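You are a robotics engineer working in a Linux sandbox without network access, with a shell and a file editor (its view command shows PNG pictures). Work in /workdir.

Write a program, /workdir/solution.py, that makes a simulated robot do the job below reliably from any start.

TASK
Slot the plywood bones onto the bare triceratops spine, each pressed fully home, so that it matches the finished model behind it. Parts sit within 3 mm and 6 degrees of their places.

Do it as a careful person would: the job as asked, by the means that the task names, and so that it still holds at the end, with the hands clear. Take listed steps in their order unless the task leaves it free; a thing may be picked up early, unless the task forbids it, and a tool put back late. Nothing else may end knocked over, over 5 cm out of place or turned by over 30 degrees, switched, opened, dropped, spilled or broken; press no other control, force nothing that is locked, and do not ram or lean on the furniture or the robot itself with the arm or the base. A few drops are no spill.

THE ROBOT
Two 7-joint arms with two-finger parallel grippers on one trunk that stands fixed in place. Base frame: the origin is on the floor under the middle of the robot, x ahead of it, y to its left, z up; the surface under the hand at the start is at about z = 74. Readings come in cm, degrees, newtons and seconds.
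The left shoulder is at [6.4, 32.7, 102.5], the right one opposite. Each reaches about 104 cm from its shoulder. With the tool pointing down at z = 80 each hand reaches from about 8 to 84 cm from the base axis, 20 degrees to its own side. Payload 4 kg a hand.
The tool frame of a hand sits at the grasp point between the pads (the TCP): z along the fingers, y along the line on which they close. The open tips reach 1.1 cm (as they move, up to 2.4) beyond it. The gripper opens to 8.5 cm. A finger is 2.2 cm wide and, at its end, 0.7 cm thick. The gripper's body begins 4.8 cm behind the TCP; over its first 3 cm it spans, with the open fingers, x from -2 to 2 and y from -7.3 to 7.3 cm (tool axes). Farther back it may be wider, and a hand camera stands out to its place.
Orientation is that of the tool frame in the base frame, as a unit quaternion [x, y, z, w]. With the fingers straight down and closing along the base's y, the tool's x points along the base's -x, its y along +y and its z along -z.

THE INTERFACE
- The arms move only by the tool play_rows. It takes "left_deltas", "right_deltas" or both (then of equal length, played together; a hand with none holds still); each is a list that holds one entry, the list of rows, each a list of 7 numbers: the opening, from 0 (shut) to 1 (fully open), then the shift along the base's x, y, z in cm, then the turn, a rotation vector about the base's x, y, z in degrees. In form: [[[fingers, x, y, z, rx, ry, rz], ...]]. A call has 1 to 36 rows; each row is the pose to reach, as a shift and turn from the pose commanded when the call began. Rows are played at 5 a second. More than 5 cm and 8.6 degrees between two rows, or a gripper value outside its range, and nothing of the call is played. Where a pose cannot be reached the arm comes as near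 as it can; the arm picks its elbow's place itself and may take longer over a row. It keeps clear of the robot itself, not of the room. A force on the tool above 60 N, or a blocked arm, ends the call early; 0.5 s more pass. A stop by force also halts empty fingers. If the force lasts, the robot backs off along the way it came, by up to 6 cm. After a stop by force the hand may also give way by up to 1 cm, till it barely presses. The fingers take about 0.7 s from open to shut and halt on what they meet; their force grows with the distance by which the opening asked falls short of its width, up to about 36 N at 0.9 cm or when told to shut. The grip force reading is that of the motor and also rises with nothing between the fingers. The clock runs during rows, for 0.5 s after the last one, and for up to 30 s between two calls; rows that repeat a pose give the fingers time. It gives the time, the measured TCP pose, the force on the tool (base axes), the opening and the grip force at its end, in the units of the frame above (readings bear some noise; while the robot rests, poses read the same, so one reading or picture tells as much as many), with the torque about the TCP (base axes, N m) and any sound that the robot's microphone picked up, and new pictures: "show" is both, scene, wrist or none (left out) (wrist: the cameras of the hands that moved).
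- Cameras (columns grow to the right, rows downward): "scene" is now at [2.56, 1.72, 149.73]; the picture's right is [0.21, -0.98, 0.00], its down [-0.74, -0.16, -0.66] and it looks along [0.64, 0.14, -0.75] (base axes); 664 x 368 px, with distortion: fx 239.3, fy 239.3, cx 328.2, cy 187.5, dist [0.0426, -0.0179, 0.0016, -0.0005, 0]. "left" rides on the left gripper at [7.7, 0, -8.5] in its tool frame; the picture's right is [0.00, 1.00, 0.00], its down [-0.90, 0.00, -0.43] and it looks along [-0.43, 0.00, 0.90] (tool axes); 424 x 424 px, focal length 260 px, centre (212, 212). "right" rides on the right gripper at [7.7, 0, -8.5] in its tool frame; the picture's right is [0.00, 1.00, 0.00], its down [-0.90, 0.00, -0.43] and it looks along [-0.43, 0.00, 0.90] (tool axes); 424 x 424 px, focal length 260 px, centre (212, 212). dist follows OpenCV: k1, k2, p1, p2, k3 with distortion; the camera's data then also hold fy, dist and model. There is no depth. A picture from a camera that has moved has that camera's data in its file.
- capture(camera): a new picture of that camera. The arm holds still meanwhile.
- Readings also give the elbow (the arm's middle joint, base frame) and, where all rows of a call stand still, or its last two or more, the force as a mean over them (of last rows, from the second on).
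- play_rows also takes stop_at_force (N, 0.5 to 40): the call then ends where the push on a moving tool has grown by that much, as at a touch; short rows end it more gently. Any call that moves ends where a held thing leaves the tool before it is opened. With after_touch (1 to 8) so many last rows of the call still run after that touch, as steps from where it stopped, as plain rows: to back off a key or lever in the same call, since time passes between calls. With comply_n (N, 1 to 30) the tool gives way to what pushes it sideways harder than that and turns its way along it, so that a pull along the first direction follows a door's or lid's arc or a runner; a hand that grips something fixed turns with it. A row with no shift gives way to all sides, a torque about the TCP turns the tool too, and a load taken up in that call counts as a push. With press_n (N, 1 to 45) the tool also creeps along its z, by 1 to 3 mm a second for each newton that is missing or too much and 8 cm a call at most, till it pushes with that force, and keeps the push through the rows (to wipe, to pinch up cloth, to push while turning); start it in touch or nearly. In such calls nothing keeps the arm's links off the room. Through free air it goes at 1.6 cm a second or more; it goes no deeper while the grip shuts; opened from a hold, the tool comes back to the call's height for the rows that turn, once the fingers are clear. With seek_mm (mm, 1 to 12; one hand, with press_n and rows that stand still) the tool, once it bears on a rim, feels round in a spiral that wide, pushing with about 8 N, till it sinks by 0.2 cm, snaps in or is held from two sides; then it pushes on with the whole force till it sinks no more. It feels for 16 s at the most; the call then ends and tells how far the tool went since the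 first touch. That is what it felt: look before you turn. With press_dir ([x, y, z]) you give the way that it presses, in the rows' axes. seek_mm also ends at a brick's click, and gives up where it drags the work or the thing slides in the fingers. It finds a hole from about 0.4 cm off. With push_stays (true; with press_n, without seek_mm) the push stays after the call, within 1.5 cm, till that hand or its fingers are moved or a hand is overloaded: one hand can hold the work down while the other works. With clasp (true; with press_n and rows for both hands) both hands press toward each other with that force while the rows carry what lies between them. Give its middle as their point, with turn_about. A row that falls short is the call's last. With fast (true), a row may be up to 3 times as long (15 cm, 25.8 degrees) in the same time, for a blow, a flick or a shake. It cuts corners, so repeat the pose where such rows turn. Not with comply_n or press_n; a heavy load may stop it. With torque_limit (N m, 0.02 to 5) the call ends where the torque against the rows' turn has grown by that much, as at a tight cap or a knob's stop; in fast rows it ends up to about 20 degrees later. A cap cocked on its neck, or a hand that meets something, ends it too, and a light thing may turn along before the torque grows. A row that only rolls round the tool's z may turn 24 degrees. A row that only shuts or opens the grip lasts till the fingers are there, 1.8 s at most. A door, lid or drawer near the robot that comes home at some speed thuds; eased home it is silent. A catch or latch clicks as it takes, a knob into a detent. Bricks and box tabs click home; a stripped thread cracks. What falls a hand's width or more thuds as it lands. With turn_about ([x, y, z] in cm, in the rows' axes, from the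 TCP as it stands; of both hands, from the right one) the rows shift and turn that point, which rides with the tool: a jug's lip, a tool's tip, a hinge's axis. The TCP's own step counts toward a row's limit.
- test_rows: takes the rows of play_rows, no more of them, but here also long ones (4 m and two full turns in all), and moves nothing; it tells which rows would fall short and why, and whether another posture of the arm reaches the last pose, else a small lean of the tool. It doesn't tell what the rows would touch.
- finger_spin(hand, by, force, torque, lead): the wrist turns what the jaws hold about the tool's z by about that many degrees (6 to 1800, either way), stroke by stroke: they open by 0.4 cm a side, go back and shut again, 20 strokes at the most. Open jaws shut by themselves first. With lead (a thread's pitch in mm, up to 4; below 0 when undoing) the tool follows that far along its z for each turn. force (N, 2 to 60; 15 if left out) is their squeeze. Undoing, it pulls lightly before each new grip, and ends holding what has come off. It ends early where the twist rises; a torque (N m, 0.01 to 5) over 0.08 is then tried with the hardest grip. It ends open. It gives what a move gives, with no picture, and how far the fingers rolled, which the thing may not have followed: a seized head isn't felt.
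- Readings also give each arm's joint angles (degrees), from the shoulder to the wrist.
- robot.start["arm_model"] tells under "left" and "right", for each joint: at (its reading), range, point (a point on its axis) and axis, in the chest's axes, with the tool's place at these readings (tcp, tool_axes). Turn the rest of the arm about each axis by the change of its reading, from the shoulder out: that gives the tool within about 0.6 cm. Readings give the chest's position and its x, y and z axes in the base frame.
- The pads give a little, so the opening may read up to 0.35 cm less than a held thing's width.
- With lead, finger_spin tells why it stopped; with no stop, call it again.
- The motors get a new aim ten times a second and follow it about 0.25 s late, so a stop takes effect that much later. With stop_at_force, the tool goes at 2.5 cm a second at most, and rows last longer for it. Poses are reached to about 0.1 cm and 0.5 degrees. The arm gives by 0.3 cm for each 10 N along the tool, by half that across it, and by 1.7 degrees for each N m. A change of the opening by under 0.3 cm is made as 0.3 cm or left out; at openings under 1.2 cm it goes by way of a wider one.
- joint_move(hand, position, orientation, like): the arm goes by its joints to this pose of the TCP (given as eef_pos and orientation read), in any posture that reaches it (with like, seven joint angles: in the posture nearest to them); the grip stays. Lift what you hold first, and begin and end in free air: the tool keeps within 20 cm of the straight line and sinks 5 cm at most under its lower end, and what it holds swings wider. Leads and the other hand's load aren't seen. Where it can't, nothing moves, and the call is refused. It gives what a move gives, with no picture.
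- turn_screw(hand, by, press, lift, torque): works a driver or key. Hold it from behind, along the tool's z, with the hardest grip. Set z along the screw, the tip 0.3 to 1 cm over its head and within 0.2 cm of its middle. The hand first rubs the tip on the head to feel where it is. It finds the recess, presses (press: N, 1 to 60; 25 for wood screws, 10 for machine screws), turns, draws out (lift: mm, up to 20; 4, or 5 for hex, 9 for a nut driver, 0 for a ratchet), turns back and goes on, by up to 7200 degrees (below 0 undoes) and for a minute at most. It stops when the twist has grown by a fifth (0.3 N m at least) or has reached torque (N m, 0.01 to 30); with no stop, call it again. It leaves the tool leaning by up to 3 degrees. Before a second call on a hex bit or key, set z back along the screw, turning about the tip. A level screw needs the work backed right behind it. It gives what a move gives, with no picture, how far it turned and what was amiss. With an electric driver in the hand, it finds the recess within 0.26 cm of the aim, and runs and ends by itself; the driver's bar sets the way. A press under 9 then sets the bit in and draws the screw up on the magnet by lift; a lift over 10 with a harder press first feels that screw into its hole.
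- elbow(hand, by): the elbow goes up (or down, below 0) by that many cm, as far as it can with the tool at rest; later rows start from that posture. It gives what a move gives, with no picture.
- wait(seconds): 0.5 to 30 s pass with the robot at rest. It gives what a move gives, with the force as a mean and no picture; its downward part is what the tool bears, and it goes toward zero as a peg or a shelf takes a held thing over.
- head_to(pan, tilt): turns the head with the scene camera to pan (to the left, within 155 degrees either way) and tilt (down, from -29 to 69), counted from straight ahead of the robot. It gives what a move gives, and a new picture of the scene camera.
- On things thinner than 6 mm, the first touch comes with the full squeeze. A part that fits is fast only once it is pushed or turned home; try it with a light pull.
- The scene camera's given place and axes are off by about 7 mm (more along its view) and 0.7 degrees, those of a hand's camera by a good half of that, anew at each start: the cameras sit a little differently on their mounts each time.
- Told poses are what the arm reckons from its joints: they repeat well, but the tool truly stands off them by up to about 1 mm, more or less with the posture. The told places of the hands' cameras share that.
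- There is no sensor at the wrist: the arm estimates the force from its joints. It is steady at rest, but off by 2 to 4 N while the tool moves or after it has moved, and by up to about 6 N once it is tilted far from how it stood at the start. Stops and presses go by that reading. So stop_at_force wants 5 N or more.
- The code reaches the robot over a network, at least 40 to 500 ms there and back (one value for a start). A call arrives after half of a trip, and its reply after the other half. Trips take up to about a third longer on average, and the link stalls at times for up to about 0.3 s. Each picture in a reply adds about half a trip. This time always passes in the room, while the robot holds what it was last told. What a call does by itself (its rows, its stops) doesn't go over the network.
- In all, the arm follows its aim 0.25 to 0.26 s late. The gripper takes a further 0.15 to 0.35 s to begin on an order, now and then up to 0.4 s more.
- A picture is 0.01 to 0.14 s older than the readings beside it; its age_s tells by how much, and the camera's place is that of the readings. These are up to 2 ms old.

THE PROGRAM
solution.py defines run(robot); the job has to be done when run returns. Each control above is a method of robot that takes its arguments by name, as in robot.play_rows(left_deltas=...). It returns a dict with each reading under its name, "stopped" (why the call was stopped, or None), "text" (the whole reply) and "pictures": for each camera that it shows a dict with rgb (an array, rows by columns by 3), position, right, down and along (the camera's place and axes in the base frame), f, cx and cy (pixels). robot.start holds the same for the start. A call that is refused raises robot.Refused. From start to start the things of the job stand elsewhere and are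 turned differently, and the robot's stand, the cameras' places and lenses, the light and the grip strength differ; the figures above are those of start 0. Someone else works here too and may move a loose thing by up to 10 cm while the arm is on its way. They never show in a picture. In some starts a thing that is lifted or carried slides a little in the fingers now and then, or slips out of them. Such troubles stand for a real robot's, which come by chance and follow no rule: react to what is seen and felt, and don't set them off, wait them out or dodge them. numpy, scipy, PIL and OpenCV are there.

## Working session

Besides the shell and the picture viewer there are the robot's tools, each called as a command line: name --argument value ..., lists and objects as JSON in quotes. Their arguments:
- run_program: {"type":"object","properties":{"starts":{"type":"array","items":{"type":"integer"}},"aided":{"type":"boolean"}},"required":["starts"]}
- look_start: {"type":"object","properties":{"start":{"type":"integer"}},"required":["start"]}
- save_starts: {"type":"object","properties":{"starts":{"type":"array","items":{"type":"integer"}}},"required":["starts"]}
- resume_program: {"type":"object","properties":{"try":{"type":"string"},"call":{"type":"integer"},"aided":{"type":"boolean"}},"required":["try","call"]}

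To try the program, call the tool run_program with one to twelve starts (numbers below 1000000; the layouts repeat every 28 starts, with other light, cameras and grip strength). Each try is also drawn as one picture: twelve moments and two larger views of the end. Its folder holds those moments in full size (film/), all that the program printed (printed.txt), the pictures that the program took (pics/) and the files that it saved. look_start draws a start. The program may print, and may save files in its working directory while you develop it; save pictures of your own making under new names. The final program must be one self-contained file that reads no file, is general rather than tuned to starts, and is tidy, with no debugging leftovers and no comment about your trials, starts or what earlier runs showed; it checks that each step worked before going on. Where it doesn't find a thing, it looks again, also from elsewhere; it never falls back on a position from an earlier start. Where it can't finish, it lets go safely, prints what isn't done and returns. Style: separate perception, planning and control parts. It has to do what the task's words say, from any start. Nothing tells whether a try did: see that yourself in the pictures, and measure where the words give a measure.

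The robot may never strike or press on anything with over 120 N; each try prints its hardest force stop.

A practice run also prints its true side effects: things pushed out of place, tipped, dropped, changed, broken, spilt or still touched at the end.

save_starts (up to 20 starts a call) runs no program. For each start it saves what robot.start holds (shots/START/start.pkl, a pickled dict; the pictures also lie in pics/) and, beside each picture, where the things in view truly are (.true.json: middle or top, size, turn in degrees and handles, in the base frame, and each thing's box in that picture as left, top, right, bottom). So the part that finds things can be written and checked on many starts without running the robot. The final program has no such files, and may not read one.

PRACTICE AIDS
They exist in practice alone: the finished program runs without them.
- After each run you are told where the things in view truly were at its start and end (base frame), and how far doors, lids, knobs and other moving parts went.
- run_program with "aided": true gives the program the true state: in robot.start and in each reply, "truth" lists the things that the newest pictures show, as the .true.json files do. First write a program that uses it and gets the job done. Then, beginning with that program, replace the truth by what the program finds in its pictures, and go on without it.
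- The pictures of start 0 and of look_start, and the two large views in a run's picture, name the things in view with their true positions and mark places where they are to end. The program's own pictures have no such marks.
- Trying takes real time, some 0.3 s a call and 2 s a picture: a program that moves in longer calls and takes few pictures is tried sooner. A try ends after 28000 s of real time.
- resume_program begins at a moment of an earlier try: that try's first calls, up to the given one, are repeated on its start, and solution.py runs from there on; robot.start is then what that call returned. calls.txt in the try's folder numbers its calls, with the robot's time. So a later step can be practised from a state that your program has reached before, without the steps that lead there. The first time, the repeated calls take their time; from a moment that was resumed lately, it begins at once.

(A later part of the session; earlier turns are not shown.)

```bash
cd /workdir && cat src/36_strays.py src/50_control.py
```

```text
# How each colour looks beside the table's, as (log red/green, log blue/green, log brightness):
# its middle, how far light and shade move it either way, and its scatter.
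LOOKS = {"rim": ((0.34, -0.42, -0.3), (0.07, -0.12, -0.3), (0.045, 0.07, 0.22)),
         "brown": ((0.41, -0.5, -0.12), (0.08, -0.09, -0.38), (0.04, 0.05, 0.2)),
         "pale": ((0.05, -0.19, 0.5), (0.08, -0.15, -0.37), (0.035, 0.05, 0.22)),
         "yellow": ((0.21, -0.95, 0.25), (0.08, -0.18, -0.35), (0.06, 0.12, 0.28)),
         "orange": ((0.53, -0.65, 0.0), (0.17, -0.15, -0.45), (0.06, 0.1, 0.24)),
         "green": ((-0.26, -0.55, 0.1), (0.04, -0.1, -0.5), (0.1, 0.11, 0.3)),
         "blue": ((-0.36, 0.33, 0.0), (0.14, -0.09, -0.3), (0.1, 0.1, 0.38))}
SCATTER = {"table": (0.03, 0.035, 0.25), "wood": (0.04, 0.05, 0.2), "grey": (0.04, 0.06, 1), "ply": (0.07, 0.1, 0.35)}
STRAY_STEPS = (7, 5, 4, 3, 2, 2)
CERTAIN = 0.62
OVEREXPOSED = 232


def nearest_shade(shade, colour):
    """The shade of that colour which comes nearest to this one."""
    middle, way, scatter = (np.array(values, np.float32) for values in LOOKS[colour])
    share = ((shade - middle) / scatter ** 2) @ way / ((way / scatter) ** 2).sum()
    return middle + np.clip(share, -1, 1)[..., None] * way


def unclipped(view, colour):
    """The view's shades, with overexposed channels set as that colour would have them."""
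    brightest = np.subtract(*LOOKS[colour][:2], dtype=np.float32)
    tint = np.insert(brightest[:2], 1, 0)
    logs = np.insert(view.shade[..., :2], 1, 0, 2) + view.shade[..., 2:]
    clipped = (view.rgb > OVEREXPOSED) & (colour not in ("rim", "brown"))
    red, green, blue = np.moveaxis(np.where(clipped, (logs - tint).max(2, keepdims=True) + tint, logs), 2, 0)
    return np.dstack([red - green, blue - green, np.where(clipped.any(2), brightest[2], green)])


def colour_cost(view, colour):
    shade, scatter = unclipped(view, colour), np.float32(LOOKS[colour][2])
    return (((shade - nearest_shade(shade, colour)) / scatter) ** 2).sum(2) + 2 * np.log(scatter.prod()) + 1.5


class Clue:
    """For each pixel of a view, how strongly it speaks for (1) or against (-1) a stray piece."""

    def __init__(self, world, view, piece):
        self.view, bodies = view, world.bodies()
        labels, nearness = (image[1::FINE, 1::FINE] for image in render(view, bodies))
        pixels = np.stack(np.meshgrid(*map(np.arange, view.mask.shape[::-1])), -1)
        rays = np.insert((pixels - view.centre) / view.focal, 2, 1, -1) @ view.pose[:3, :3].T
        to_table = (view.pose[2, 3] - TABLE_HEIGHT) / np.maximum(-rays[..., 2], 1e-3)
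        self.depth = np.minimum(to_table, 1 / np.maximum(nearness, 1e-4)).astype(np.float32)
        on_table = world.inside_table(view.pose[:3, 3] + rays * to_table[..., None]) > 1.5
        counts = (view.mask > 0) & ((labels > 0) | on_table)

        expected, scatter = np.zeros_like(view.shade), np.zeros_like(view.shade) + np.float32(SCATTER["table"])
        for label in np.unique(labels[counts]):
            here = labels == label
            shade, plate = np.median(view.shade[here & counts], 0), bodies[(int(label) - 1) // FACES].plate
            if label and plate.colour in LOOKS:
                expected[here] = nearest_shade(shade, plate.rim if label % FACES else plate.colour)
                scatter[here] = SCATTER["ply"]
            else:
                expected[here], scatter[here] = shade, SCATTER[plate.colour if label else "table"]
        near = np.ones((5, 5), np.uint8)
        scatter = cv2.dilate(scatter, near)
        off = view.shade - np.clip(view.shade, cv2.erode(expected, near), cv2.dilate(expected, near))
        surprise = np.minimum(((off / scatter) ** 2).sum(2), 16)
        face, rim = (np.clip((surprise + 2 * np.log(scatter.prod(2)) - colour_cost(view, colour)) / 6, -1, 1)
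                     for colour in (piece.plate.colour, "rim"))
        self.map = (np.maximum(face, np.minimum(np.maximum(rim, surprise / 4 - 3.8), 0.3)) * counts).astype(np.float32)

    def at(self, points, blur):
        """What the view says of these points; nothing where they are hidden."""
        rows = points.reshape(-1, points.shape[-2], 3)
        hidden = transform(inverse(self.view.pose), rows)[..., 2] > self.view.sample(self.depth, rows) + 0.6
        return (self.view.sample(cv2.GaussianBlur(self.map, (0, 0), blur), rows) * ~hidden).reshape(points.shape[:-1])


def lattice(low, high, step):
    return np.stack(np.meshgrid(*(np.arange(a, b + step / 2, step) for a, b in zip(low, high)), indexing="ij"), -1)


def likely_places(world, clues, lost_at):
    """The few places over the table to which the clues point most."""
    points = lattice((*world.table_top.min(0), TABLE_HEIGHT + 0.6), (*world.table_top.max(0), TABLE_HEIGHT + 15), 0.8)
    said = np.array([clue.at(points, 1.0) for clue in clues])
    total = said.sum(0).clip(0)
    agreed = (2 * total / np.maximum(np.abs(said).sum(0), 1) - 1).clip(0) * total * said.max(0) ** 2
    score = gaussian_filter(agreed, 2, mode="constant")
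    score /= 1 + np.linalg.norm(points[..., :2] - lost_at[:2], axis=-1) / 25
    for _ in range(3):
        best = np.unravel_index(score.argmax(), score.shape)
        if score[best] > 0.01:
            yield points[best]
        score[np.linalg.norm(points - points[best], axis=-1) < 6] = 0


@functools.cache
def attitudes(symmetric):
    """Rotations that cover all the ways in which a plate may lie, in groups with the same normal."""
    groups = []
    for slope in np.arange(0, 91 if symmetric else 181, 15):
        for side in np.linspace(0, 360, int(24 * np.sin(np.radians(slope))) + 1, endpoint=False):
            tipped = turn(UP * side) @ turn((90 + slope, 0, 0))
            groups.append([tipped @ turn((0, spin, 0)) for spin in range(0, 360, 12)])
    return np.array(groups)


def stray_guesses(world, clues, piece, place):
    """The poses near a place in which a piece best covers what the clues show, the best first."""
    step, reach, pad = 0.4, 11, 14
    points = lattice(place - step * (reach + pad), place + step * (reach + pad), step)
    buried = world.above_ground(points) < -0.2
    volumes = np.array([np.where(buried, -1, clue.at(points, 1.5)) for clue in clues], np.float32)
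    sights = np.array([unit(place - clue.view.pose[:3, 3]) for clue in clues])
    spots = np.insert(piece.plate.inner_points(0.55), 1, 0, 1) - piece.plate.middle

    def weights(axes):
        return np.abs(sights @ axes[:, 1]).astype(np.float32) + 0.15

    def score(frame):
        cells = ((transform(frame, spots) - points[0, 0, 0]) / step).T
        return weights(frame[:3, :3]) @ [map_coordinates(volume, cells, order=1).mean() for volume in volumes]

    rough = []
    for group in attitudes(piece.kind not in CARRIERS):
        volume = np.tensordot(weights(group[0]), volumes, 1)
        windows = np.lib.stride_tricks.sliding_window_view(volume, (2 * reach + 1,) * 3)
        for axes in group:
            sums = windows[tuple((np.round(spots @ axes.T / step).astype(int) + pad).T)].sum(0)
            best = np.array(np.unravel_index(sums.argmax(), sums.shape))
            rough.append((sums.max(), pose(points[tuple(best + pad)], axes)))
    guesses = []
    for frame in distinct(piece.kind, rough, 16):
        for size in (1, 1, 0.5, 0.5, 0.25):
            for move in np.vstack([np.eye(6), -np.eye(6)]) * size:
                frame = max(frame, frame @ pose(0.3 * move[:3], turn(6 * move[3:])), key=score)
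        guesses.append((score(frame), frame))
    return [(score(frame), frame @ pose(-piece.plate.middle)) for frame in distinct(piece.kind, guesses, 7)]


def outline_guesses(board, views, piece):
    """The poses, flat on a board, in which a bone's outline best follows edges; its colour may pass for wood."""
    step, top, plate = 0.15, board.fixed[0], piece.plate
    corner = top.plate.high + (4, 4, PLY)
    points = transform(top.pose, lattice(corner * (-1, -1, 1), corner, step)[:, :, 0])
    tensor = 0
    for view in views:
        image = view.sample(np.log(cv2.GaussianBlur(view.rgb, (0, 0), 0.7) + 3), points)
        gx, gy = (cv2.Sobel(image, cv2.CV_32F, *order) for order in ((0, 1), (1, 0)))
        xx, xy, yy = (gx * gx).sum(2), (gx * gy).sum(2), (gy * gy).sum(2)
        tensor += np.array([xx - yy, 2 * xy]) * view.sample(view.mask, points) / (xx + yy + 0.1)
    sides = np.roll(plate.border, -1, 0) - plate.border
    rated = []
    for yaw in range(0, 360, 4):
        axes = turn(UP * yaw) @ turn((90, 0, 0))
        flat, reach = axes[:2, ::2], int(np.linalg.norm(plate.high - plate.middle) / step) + 2
        cells = np.round((plate.border + sides / 2 - plate.middle[::2]) @ flat.T / step).astype(int) + reach
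        doubled = -((sides @ flat.T) @ (1, 1j)) ** 2 / np.linalg.norm(sides, axis=1)
        kernels = np.zeros((2, 2 * reach + 1, 2 * reach + 1), np.float32)
        kernels[:, cells[:, 0], cells[:, 1]] = doubled.real, doubled.imag
        score = sum(cv2.filter2D(layer, -1, kernel, borderType=cv2.BORDER_CONSTANT)
                    for layer, kernel in zip(tensor, kernels))
        best = np.unravel_index(score.argmax(), score.shape)
        rated.append((score[best], pose(points[best] - UP * PLY / 2, top.pose[:3, :3] @ axes) @ pose(-plate.middle)))
    return distinct(piece.kind, rated, 2)


def distinct(kind, rated, count):
    """The best of the rated poses that are not alike."""
    kept = []
    for _, frame in sorted(rated, key=lambda entry: -entry[0]):
        if len(kept) == count:
            break
        if not any(np.all(np.array(separation(same, old)) < (1, 22)) for old in kept for same in equivalents(kind, frame)):
            kept.append(frame)
    return kept


def locate_stray(world, piece, clues, lost_at, usual):
    """Puts a lost piece where the clues most suggest that it lies. Returns how well its edges bear that out.

    usual are poses into which it may have dropped straight down.
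    """
    def showing(point):
        return [clue for clue in clues if clue.view.shows(point)][-6:]

    def scenes(guess):
        piece.link.pose, views = guess, [clue.view for clue in showing(transform(guess, piece.plate.middle))]
        return [(view.around(piece.middle, 8), world.bodies() + [piece]) for view in views if len(views) > 1]

    def fitted(guess, whatever_colour=SURE):
        seen = scenes(guess)
        found = fit(seen, {piece.link: LOOSE_PLAY, **{view.slack: PAIR_PLAY for view, _ in seen}}, STRAY_STEPS)
        rating, face = support(found, [piece]), transform(piece.pose, piece.plate.dots[::7])
        if seen and rating < whatever_colour:
            colour = np.mean([clue.at(face, 1.0) for clue in showing(transform(guess, piece.plate.middle))])
            rating *= min(1 + 0.6 * colour, 1)
        amount = sum(edges.agreement().sum() for edges in found if edges.body is piece)
        for view, _ in seen:
            view.slack.pose = np.eye(4)
        return rating * amount, rating, piece.link.pose

    def glance(guess):
        return support([edges for scene in scenes(guess) for edges in match(*scene, 3)], [piece])

    rough = [(score / (2 + rank), guess) for rank, place in enumerate(likely_places(world, clues, lost_at))
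             if len(showing(place)) > 1 for score, guess in stray_guesses(world, showing(place), piece, place)]
    best = 0, 0, piece.link.pose
    for guess in distinct(piece.kind, rough, 10) + usual:
        if best[1] < CERTAIN:
            best = max(best, fitted(guess), key=by_first)
    for board in [*world.holders, world.spine]:
        views = [clue.view for clue in showing(board.link.pose[:3, 3])]
        if best[1] < SURE and len(views) > 1 and piece.kind not in CARRIERS:
            best = max(best, *(fitted(guess, FAIR) for guess in outline_guesses(board, views, piece)), key=by_first)
    if piece.kind == "frill" and best[1] > 0.2:
        middle = transform(best[2], piece.plate.middle)
        spun = [turned_about(best[2], best[2][:3, 1] * angle, middle) for angle in range(15, 360, 15)]
        best = max(best, *map(fitted, sorted(spun, key=glance)[-3:]), key=by_first)
    _, rating, piece.link.pose = best
    return rating
# ======================================================================================
# Control: moving an arm, gripping and pressing
# ======================================================================================

MOST_ROWS = 36
TOUCH = 8
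MOST_PUSH = 50
MOST_TWIST = 45


class Rig:
    """The robot, its latest readings, and whether a snap has been heard since that was last cleared."""

    def __init__(self, robot):
        self.robot, self.reading, self.snapped = robot, dict(robot.start), False

    def call(self, name, **arguments):
        try:
            reply = getattr(self.robot, name)(**arguments)
        except self.robot.Refused as refusal:
            raise Trouble(f"{name} was refused: {refusal}") from refusal
        self.reading.update(reply)
        self.snapped = self.snapped or "snap" in reply["text"]
        return reply


class Arm:
    """One arm. aim is the pose that it was last told, link is where its tool is, and width is that of what it holds."""

    def __init__(self, rig, hand):
        self.rig, self.hand, self.found = rig, hand, True
        self.model = ArmModel(rig.robot.start, hand)
        self.bias, self.gap, self.width = np.zeros(3), FULL_GAP, 0.0
        self.aim = self.tool
        self.link, self.mount = Link(self.aim), Link()
        self.camera = camera_on_tool(self.aim, camera_pose(rig.robot.start["pictures"][hand]))
        self.calibrated = False

    def read(self, name):
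        return np.array(self.rig.reading[f"{self.hand}_{name}"], float)

    @property
    def tool(self):
        return pose(self.read("eef_pos") + self.bias, Rotation.from_quat(self.read("orientation")).as_matrix())

    @property
    def shape(self):
        return hand_shape(self.width or self.gap)

    @property
    def holding(self):
        return self.gap == 0 and self.read("finger_gap") > PLY / 2 and self.read("grasp_force") > 10

    @property
    def twisted(self):
        """Whether the first and third joints have wound up against each other."""
        return abs(self.read("joint angles")[2]) > MOST_TWIST

    def check_hold(self):
        if self.width and not self.holding:
            self.aim = self.tool
            raise Trouble(f"the piece slipped out of the {self.hand} hand")
        if self.width:
            self.width = float(self.read("finger_gap"))

    def picture(self):
        """A picture from the hand's camera, whose told place also gives the tool's pose more finely."""
        picture = self.rig.call("capture", camera=self.hand)["pictures"][self.hand]
        self.check_hold()
        self.link.pose = camera_pose(picture) @ inverse(self.camera)
        self.bias += 0.4 * (self.link.pose[:3, 3] - self.tool[:3, 3])
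        step = 0.35 * deviation(self.aim, self.link.pose)
        self.aim = self.aim @ pose(step[:3], turn(step[3:]))
        return picture

    def play(self, poses, **options):
        """Plays the poses as rows. Tells whether all of them ran."""
        while poses:
            turns = [turn_vector(tool[:3, :3] @ self.aim[:3, :3].T) for tool in poses[:MOST_ROWS]]
            turns = list(itertools.takewhile(lambda vector: np.linalg.norm(vector) < 150, turns))
            rows = [np.r_[self.gap / FULL_GAP, tool[:3, 3] - self.aim[:3, 3], vector].tolist()
                    for tool, vector in zip(poses, turns)]
            reply = self.rig.call("play_rows", **{f"{self.hand}_deltas": [rows]}, **options)
            self.link.pose = self.tool
            self.aim, poses = self.tool if reply["stopped"] else poses[len(rows) - 1], poses[len(rows):]
            self.check_hold()
            if reply["stopped"]:
                return False
        return True

    def follow(self, legs, stride=4.0, **options):
        """Follows paths one after another, pausing at the corners. Tells whether it arrived."""
        poses = []
        for leg in legs:
            poses += thinned(poses[-1] if poses else self.aim, leg, stride) + leg[-1:]
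        self.play(poses + poses[-1:], **options)
        if poses and np.any(np.array(separation(self.tool, poses[-1])) > (0.4, 2.0)):
            self.aim = self.tool
            return False
        return True

    def line(self, *goals):
        """Straight paths through these poses."""
        return [line_path(self.model, start, goal, np.zeros(3)) for start, goal in zip((self.aim, *goals), goals)]

    def feel(self, legs, force=TOUCH):
        """Follows paths slowly, stopping at a touch. Tells whether it arrived."""
        return self.follow(legs, 0.8, stop_at_force=force)

    def open(self, gap):
        self.gap, self.width = gap, 0.0
        self.play([self.aim] * 2)

    def grasp(self, width=PLY):
        """Shuts the fingers. Tells whether they hold something of about that width."""
        self.open(0)
        if self.holding and -0.25 * width - 0.1 < self.read("finger_gap") - width < 0.1 * width + 0.2:
            self.width = float(self.read("finger_gap"))
        return self.width > 0

    def unwind(self):
        """Goes by the joints to the parking pose and posture. Tells whether it could."""
        park = self.model.park
        try:
            self.rig.call("joint_move", hand=self.hand, position=park[:3, 3].tolist(), like=list(PARK_POSTURE),
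                          orientation=Rotation.from_matrix(park[:3, :3]).as_quat().tolist())
        except Trouble:
            return False
        self.aim = self.link.pose = self.tool
        self.check_hold()
        return True

    def raise_elbow(self):
        """Brings the elbow back up if it has swung aside."""
        sunk = self.model.elbow(self.aim)[2] - self.read("elbow")[2]
        if sunk > 6:
            self.rig.call("elbow", hand=self.hand, by=float(sunk - 1))
            self.link.pose = self.tool
            self.check_hold()

    def press(self, home):
        """Goes down to a pose and pushes harder and harder there, giving way sideways, until something snaps.

        Tells whether it got near that pose and came to bear there.
        """
        idle, bore = self.read("contact_force"), False
        self.follow(self.line(shifted(home, UP * (self.aim[2, 3] - home[2, 3])), home), 0.3, stop_at_force=TOUCH)
        if self.tool[2, 3] > home[2, 3] + 0.5:
            return False
        for _ in range(10):
            force = self.read("contact_force") - idle
            bore, step = bore or force[2] > TOUCH, np.r_[np.clip(0.03 * force[:2], -0.2, 0.2), -0.5]
            if (self.rig.snapped or force[2] > MOST_PUSH - 3 or self.tool[2, 3] < home[2, 3] - 0.5
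                    or not self.play([shifted(self.aim, step * share) for share in (0.5, 1)])):
                break
        self.relax()
        return bore

    def relax(self):
        """Takes the push off without moving what is held."""
        self.play(self.line(self.tool)[0])
```

```bash
cd /workdir && sed -n 1,330p src/60_job.py
```

```text
# ======================================================================================
# The job
# ======================================================================================

CUBE = np.array(list(itertools.product((-1, 1), repeat=3)))
ATTEMPTS = 9
LIKELY, PLAUSIBLE = 0.45, 0.25


class Step:
    """A seat, the piece that is to fill it, and the tool poses that have been tried on that while it lay loose."""

    def __init__(self, kind, seat):
        self.kind, self.seat = kind, seat
        self.piece, self.failed = None, []
        self.snapped = self.done = False


class Job:
    def __init__(self, robot):
        self.rig, self.world = Rig(robot), World()
        self.arms = [Arm(self.rig, hand) for hand in HANDS]
        self.steps = []

    def partner(self, arm):
        return self.arms[1 - self.arms.index(arm)]

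    # ---- getting about

    def travel(self, arm, goal):
        """Takes a hand over everything to a pose, or to the ceiling over it.

        The other hand, if empty, first makes way where it would be met or hemmed in.
        """
        other = self.partner(arm)
        legs = route(self.world, arm, arm.aim, goal)
        if not other.width:
            retreat = route(self.world, other, other.aim, other.model.park)
            if min(arm_gap(arm.model, legs, other.model.spheres(other.aim)),
                   arm_gap(other.model, retreat, arm.model.spheres(raised(self.world, arm, goal)))) < ARM_CLEARANCE:
                other.follow(retreat)
        if not arm.follow(legs, 3.0 if arm.width else 4.5):
            raise Trouble(f"the {arm.hand} arm did not get to its goal")
        arm.raise_elbow()

    def park(self, arm):
        self.travel(arm, arm.model.park)
        if arm.twisted:
            arm.unwind()

    def straighten(self, arm):
        """Parks an arm in the posture that the plans count on, whatever its posture is now."""
        rise = arm.model.park[2, 3] - arm.aim[2, 3]
        if rise > 1:
            arm.follow(arm.line(shifted(arm.aim, UP * rise)))
        if not arm.unwind():
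            self.travel(arm, arm.model.park)
            arm.unwind()

    def untwist(self):
        for arm in self.arms:
            if arm.twisted:
                self.straighten(arm)

    def withdraw(self, arm):
        """Rises straight, and then on to the ceiling."""
        clear = shifted(arm.aim, UP * LOW_HOVER)
        arm.follow(arm.line(clear) + route(self.world, arm, clear, clear), 2.0)

    def get_clear(self, arm):
        """Feels a hand's way up to the ceiling, backing off from what it meets."""
        for attempt in range(4):
            if arm.feel(route(self.world, arm, arm.aim, arm.aim)):
                return
            arm.feel(arm.line(arm.aim @ pose((0, 0, -3))), 2 * TOUCH)

    # ---- looking

    def look(self, arm):
        view, other = View(arm.picture(), arm.mount), self.partner(arm)
        own = arm.shape
        view.hide(transform(arm.link.pose, own.corners[:own.seen_by_own_camera]), 4 if arm.calibrated else 14)
        view.hide(transform(other.link.pose, other.shape.corners), 3)
        centres, radii = other.model.spheres(other.link.pose)
        view.hide(centres[:13, None] + 0.8 * radii[:13, None, None] * CUBE, 0)
        return view

    def look_at(self, arm, target, preference, distances):
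        """A view of a point from a viewpoint of that kind, or None."""
        arm.gap = FULL_GAP
        tool = vantage(self.world, arm, target, distances, preference)
        if tool is None:
            return None
        self.travel(arm, tool)
        return self.look(arm)

    def overview(self):
        """Finds the boards that are not known, with the head camera."""
        for pan, tilt, least in ((0, 50, 0.1), (15, 42, 0.1), (-15, 42, 0.1), (0, 46, -0.2)):
            picture = self.rig.call("head_to", pan=pan, tilt=tilt)["pictures"]["scene"]
            survey(self.world, View(picture, Link()), least)
            if all(board.found for board in self.world.boards):
                return
        raise Trouble("not found: " + ", ".join(board.name for board in self.world.boards if not board.found))

    def visit(self, arm, board, preference, distances=(30, 35, 40)):
        """Looks at a board and measures it. Returns the view, or None."""
        target = board.link.pose[:3, 3] + UP * (3 if board in self.world.holders else 7)
        view = self.look_at(arm, target, preference, distances)
        return view if view and locate(self.world, board, view, ARM_PLAY if arm.calibrated else MOUNT_PLAY) else None

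    def find(self, arm, board):
        """Looks for a board from several sides, and then over the whole table."""
        board.not_at, may_be_upset = [], board in self.world.holders and board.measured
        for attempt in range(5):
            if attempt:
                for each in self.arms:
                    self.park(each)
                board.found = False
                board.not_at.append(board.link.pose)
                self.overview()
            for upset, roll in [(False, -60), (False, 60)] + [(True, 60), (True, -60)] * may_be_upset:
                board.upset = upset
                if self.visit(arm, board, from_above(arm.model, roll), (34, 40)):
                    return
        raise Trouble(f"the {board.name} is not to be seen")

    def prepare(self, arm):
        """Measures how a hand's camera sits on its mount."""
        spine = self.world.spine
        for attempt in range(3):
            holder = min(self.world.holders, key=lambda board: np.linalg.norm(board.link.pose[:3, 3] - arm.model.shoulder))
            sightings = []
            for board, roll in ((holder, -70), (holder, 70), (spine, 20), (spine, None)):
                preference = facing(spine.link.pose[:3, 1], 40) if roll is None else from_above(arm.model, roll)
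                view = self.visit(arm, board, preference)
                if view:
                    sightings.append((view, board, board.link.pose))
                elif roll is not None:
                    self.find(arm, board)
            if len(sightings) >= 3 and calibrate(self.world, arm.mount, sightings):
                arm.calibrated = True
                return
        raise Trouble(f"the {arm.hand} camera's pictures do not agree")

    def read_model(self):
        """The order of the ribs on the finished model, from tail to head."""
        model, totals = self.world.model, {}
        for arm, elevation in itertools.product(self.arms[::-1], (24, 36)):
            view = self.visit(arm, model, facing(model.link.pose[:3, 1], elevation), (30, 36, 42, 50))
            if view:
                for ribs, evidence in rib_evidence(self.world, view).items():
                    totals[ribs] = totals.get(ribs, 0) + evidence
                best, second = sorted(totals, key=totals.get)[:-3:-1]
                self.world.dress_model(best)
                if totals[best] - totals[second] > 12:
                    return best
        if not totals:
            model.found = False
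            model.not_at.append(model.link.pose)
            raise Trouble("the finished model is not to be seen")
        return best

    # ---- taking a piece from its holder

    def sight(self, arm, board, tool):
        """Looks at a board from over a pose of the tool. Tells whether it still stands where it was."""
        was, arm.gap = board.link.pose, FULL_GAP
        self.travel(arm, shifted(tool, UP * 12))
        if not locate(self.world, board, self.look(arm), ARM_PLAY):
            self.find(arm, board)
        distance, angle = separation(was, board.link.pose)
        return distance < 1 and angle < 4

    def pinch(self, arm, tool):
        """Comes down from above and shuts the fingers there. Tells whether they hold plywood."""
        arm.open(PICK_GAP)
        if arm.feel(descent(self.world, arm, tool)) and arm.grasp():
            return True
        arm.open(PICK_GAP)
        self.withdraw(arm)
        return False

    def slide(self, board, goal, arm, handle):
        """Slides a board along the table, by something that stands on it."""
        move = inverse(board.origin) @ goal
        if self.sight(arm, board, board.link.pose @ handle) and self.pinch(arm, board.link.pose @ handle):
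            origin = board.slid_from = board.origin
            arm.feel(arm.line(shifted(origin @ move @ handle, UP * 0.1)), 25)
            arm.relax()
            arm.open(PICK_GAP)
            board.link.pose = arm.tool @ inverse(handle)
            self.withdraw(arm)
            self.sight(arm, board, arm.aim @ pose((0, 0, 9)))
            board.slid_from = origin

    def make_room(self):
        """Slides boards a little nearer where the steps ahead are out of easy reach."""
        for attempt in range(3):
            slide = plan_slide(self.world, self.arms, [(step.kind, step.seat) for step in self.steps if not step.piece])
            if slide is None:
                return
            self.slide(*slide)

    def take(self, step):
        """Lifts a piece for a step just clear of its holder."""
        self.untwist()
        for attempt in range(4):
            plan = plan_step(self.world, self.arms, step.kind, step.seat)
            if plan is None or plan.cost > 2 * AWKWARD:
                self.make_room()
                plan = plan_step(self.world, self.arms, step.kind, step.seat)
            if plan is None:
                step.piece = stock(self.world, step.kind)[0]
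                return step.piece.pass_to(self.world.table)
            arm, piece = plan.arm, plan.piece
            if self.sight(arm, piece.carrier, piece.pose @ plan.grasp):
                break
        else:
            raise Trouble("its holder does not stay in one place")
        step.piece = piece
        if not self.pinch(arm, piece.pose @ plan.grasp):
            piece.pass_to(self.world.nowhere)
            raise Trouble("the fingers did not find it in its holder")
        piece.put(arm, inverse(plan.grasp))
        piece.seat = plan.seat
        arm.follow(arm.line(shifted(arm.aim, UP * (HOLDER_DEPTH + 0.4))), 0.8)

    # ---- getting back a piece that is loose

    def observe(self, piece, target, preference, distances):
        """A list with a clue to a lost piece, if either hand can get such a view of the target."""
        for arm in sorted(self.arms, key=lambda arm: np.linalg.norm(target - arm.model.shoulder)):
            self.park(self.partner(arm))
            view = self.look_at(arm, target, preference, distances)
            if view:
                for board in [*self.world.holders, self.world.spine]:
                    if np.linalg.norm((board.link.pose[:3, 3] - target)[:2]) < 22 and view.shows(board.link.pose[:3, 3]):
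                        locate(self.world, board, view, ARM_PLAY)
                view.slack.pose = np.eye(4)
                return [Clue(self.world, view, piece)]
        return []

    def examine(self, step, clues, place, lost_at):
        """Adds views of a place from more and more sides. Tells whether they show the lost piece."""
        piece, heading = step.piece, bearing(place)
        usual = [self.world.spine.link.pose @ step.seat, piece.first_place.pose]
        for sides in ((-55, 55), (0, 140), (-140, None)):
            for side in sides:
                preference = (facing(unit(piece.pose[:3, 1] * (1, 1, 0)), 40) if side is None
                              else along(turn(UP * (heading + side)) @ turn((0, 55, 0))[:, 0]))
                clues += self.observe(piece, place, preference, (27, 31, 36))
            rating = locate_stray(self.world, piece, clues, lost_at, usual)
            if rating > LIKELY and sum(clue.view.shows(piece.middle) for clue in clues) > 2:
                return True
            if rating > PLAUSIBLE:
                place = piece.middle
            elif sides[0] == 0:
                break
        return rating > FAIR

    def search(self, step):
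        """Looks for a lost piece under where it was last, and then all over the table."""
        piece, was = step.piece, step.piece.pose
        lost_at, clues, examined = np.r_[piece.middle[:2], TABLE_HEIGHT + 3], [], []
        spots = lattice((38, -45, TABLE_HEIGHT), (90, 45, TABLE_HEIGHT), 30).reshape(-1, 3)
        boards = [board.link.pose[:3, 3] + 2 * UP for board in [*self.world.holders, self.world.spine]]
        for spot in [lost_at] + sorted(spots, key=lambda spot: np.linalg.norm(spot - lost_at)):
            clues += self.observe(piece, spot, along(-UP), (42, 36))
            places = itertools.chain(likely_places(self.world, clues, lost_at) if clues else [], [lost_at], boards)
            fresh = (place for place in places if all(np.linalg.norm((place - old)[:2]) > 7 for old in examined))
            place = next(fresh, None)
            if place is not None:
                examined.append(place)
                if self.examine(step, clues, place, lost_at):
                    return piece.pass_to(self.world.table)
        piece.link.pose = was
        raise Stuck("it is lost")

    def poise(self, plan):
        """Brings the shut fingers to just over a piece. Tells whether they got there."""
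        arm, over = plan.arm, shifted(plan.tool, UP)
        self.travel(arm, shifted(over, plan.entry))
        arm.open(0)
        return arm.feel(descent(self.world, arm, shifted(over, plan.entry))) and arm.feel(arm.line(over))

    def draw_out(self, step):
        """Slides a loose piece into the open under a fingertip."""
        piece = step.piece
        plan = plan_drag(self.world, self.arms, piece, step.failed)
        if plan is None:
            raise Stuck("it lies where the fingers cannot get at it")
        arm = plan.arm
        step.failed.append(inverse(piece.pose) @ plan.tool)
        self.park(self.partner(arm))
        piece.pass_to(self.world.nowhere)
        if self.poise(plan):
            arm.feel(arm.line(shifted(plan.tool, -0.4 * UP)), 0.75 * TOUCH)
            pressed = shifted(arm.tool, -0.45 * UP)
            arm.feel(arm.line(pressed, shifted(pressed, plan.leave)), 2.5 * TOUCH)
            piece.link.pose = shifted(piece.link.pose, (arm.tool - pressed)[:3, 3] * (1, 1, 0))
            arm.feel(arm.line(shifted(arm.tool, UP), shifted(arm.tool, UP + plan.entry)), 2 * TOUCH)

    def pick_up(self, step):
        """Takes hold of a loose piece, and lifts it clear unless it stands in its slot."""
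        piece, step.snapped = step.piece, False
        plan = plan_pickup(self.world, self.arms, piece, step.seat, step.failed)
        if plan is None:
            if not any(seating_grasps(self.world, arm, piece, step.seat) for arm in self.arms):
                raise Stuck("no hand can get at its seat")
            self.draw_out(step)
            raise Trouble("it lay where it could not be gripped")
        arm, outside, slot = plan.arm, shifted(plan.tool, plan.entry), in_slot(self.world, piece, step.seat)
        step.failed.append(plan.grasp.tool)
        self.park(self.partner(arm))
        self.travel(arm, outside)
        arm.open(plan.grasp.gap)
        if arm.feel(descent(self.world, arm, outside)) and arm.feel(arm.line(plan.tool)) and arm.grasp(plan.grasp.width):
            piece.put(arm, inverse(plan.grasp.tool))
            piece.seat, freed = slot, shifted(plan.tool, plan.leave)
            if self.can_seat(piece) or arm.feel(arm.line(freed) + route(self.world, arm, freed, freed), 1.5 * TOUCH):
                step.failed.pop()
                return
            arm.feel(arm.line(*[freed] * bool(arm.aim[2, 3] > freed[2, 3]), plan.tool), 2 * TOUCH)
        piece.pass_to(self.world.nowhere)
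        arm.open(plan.grasp.gap)
        if arm.aim[2, 3] < outside[2, 3]:
            arm.feel(arm.line(outside), 2 * TOUCH)
        raise Trouble("it could not be picked up")
```

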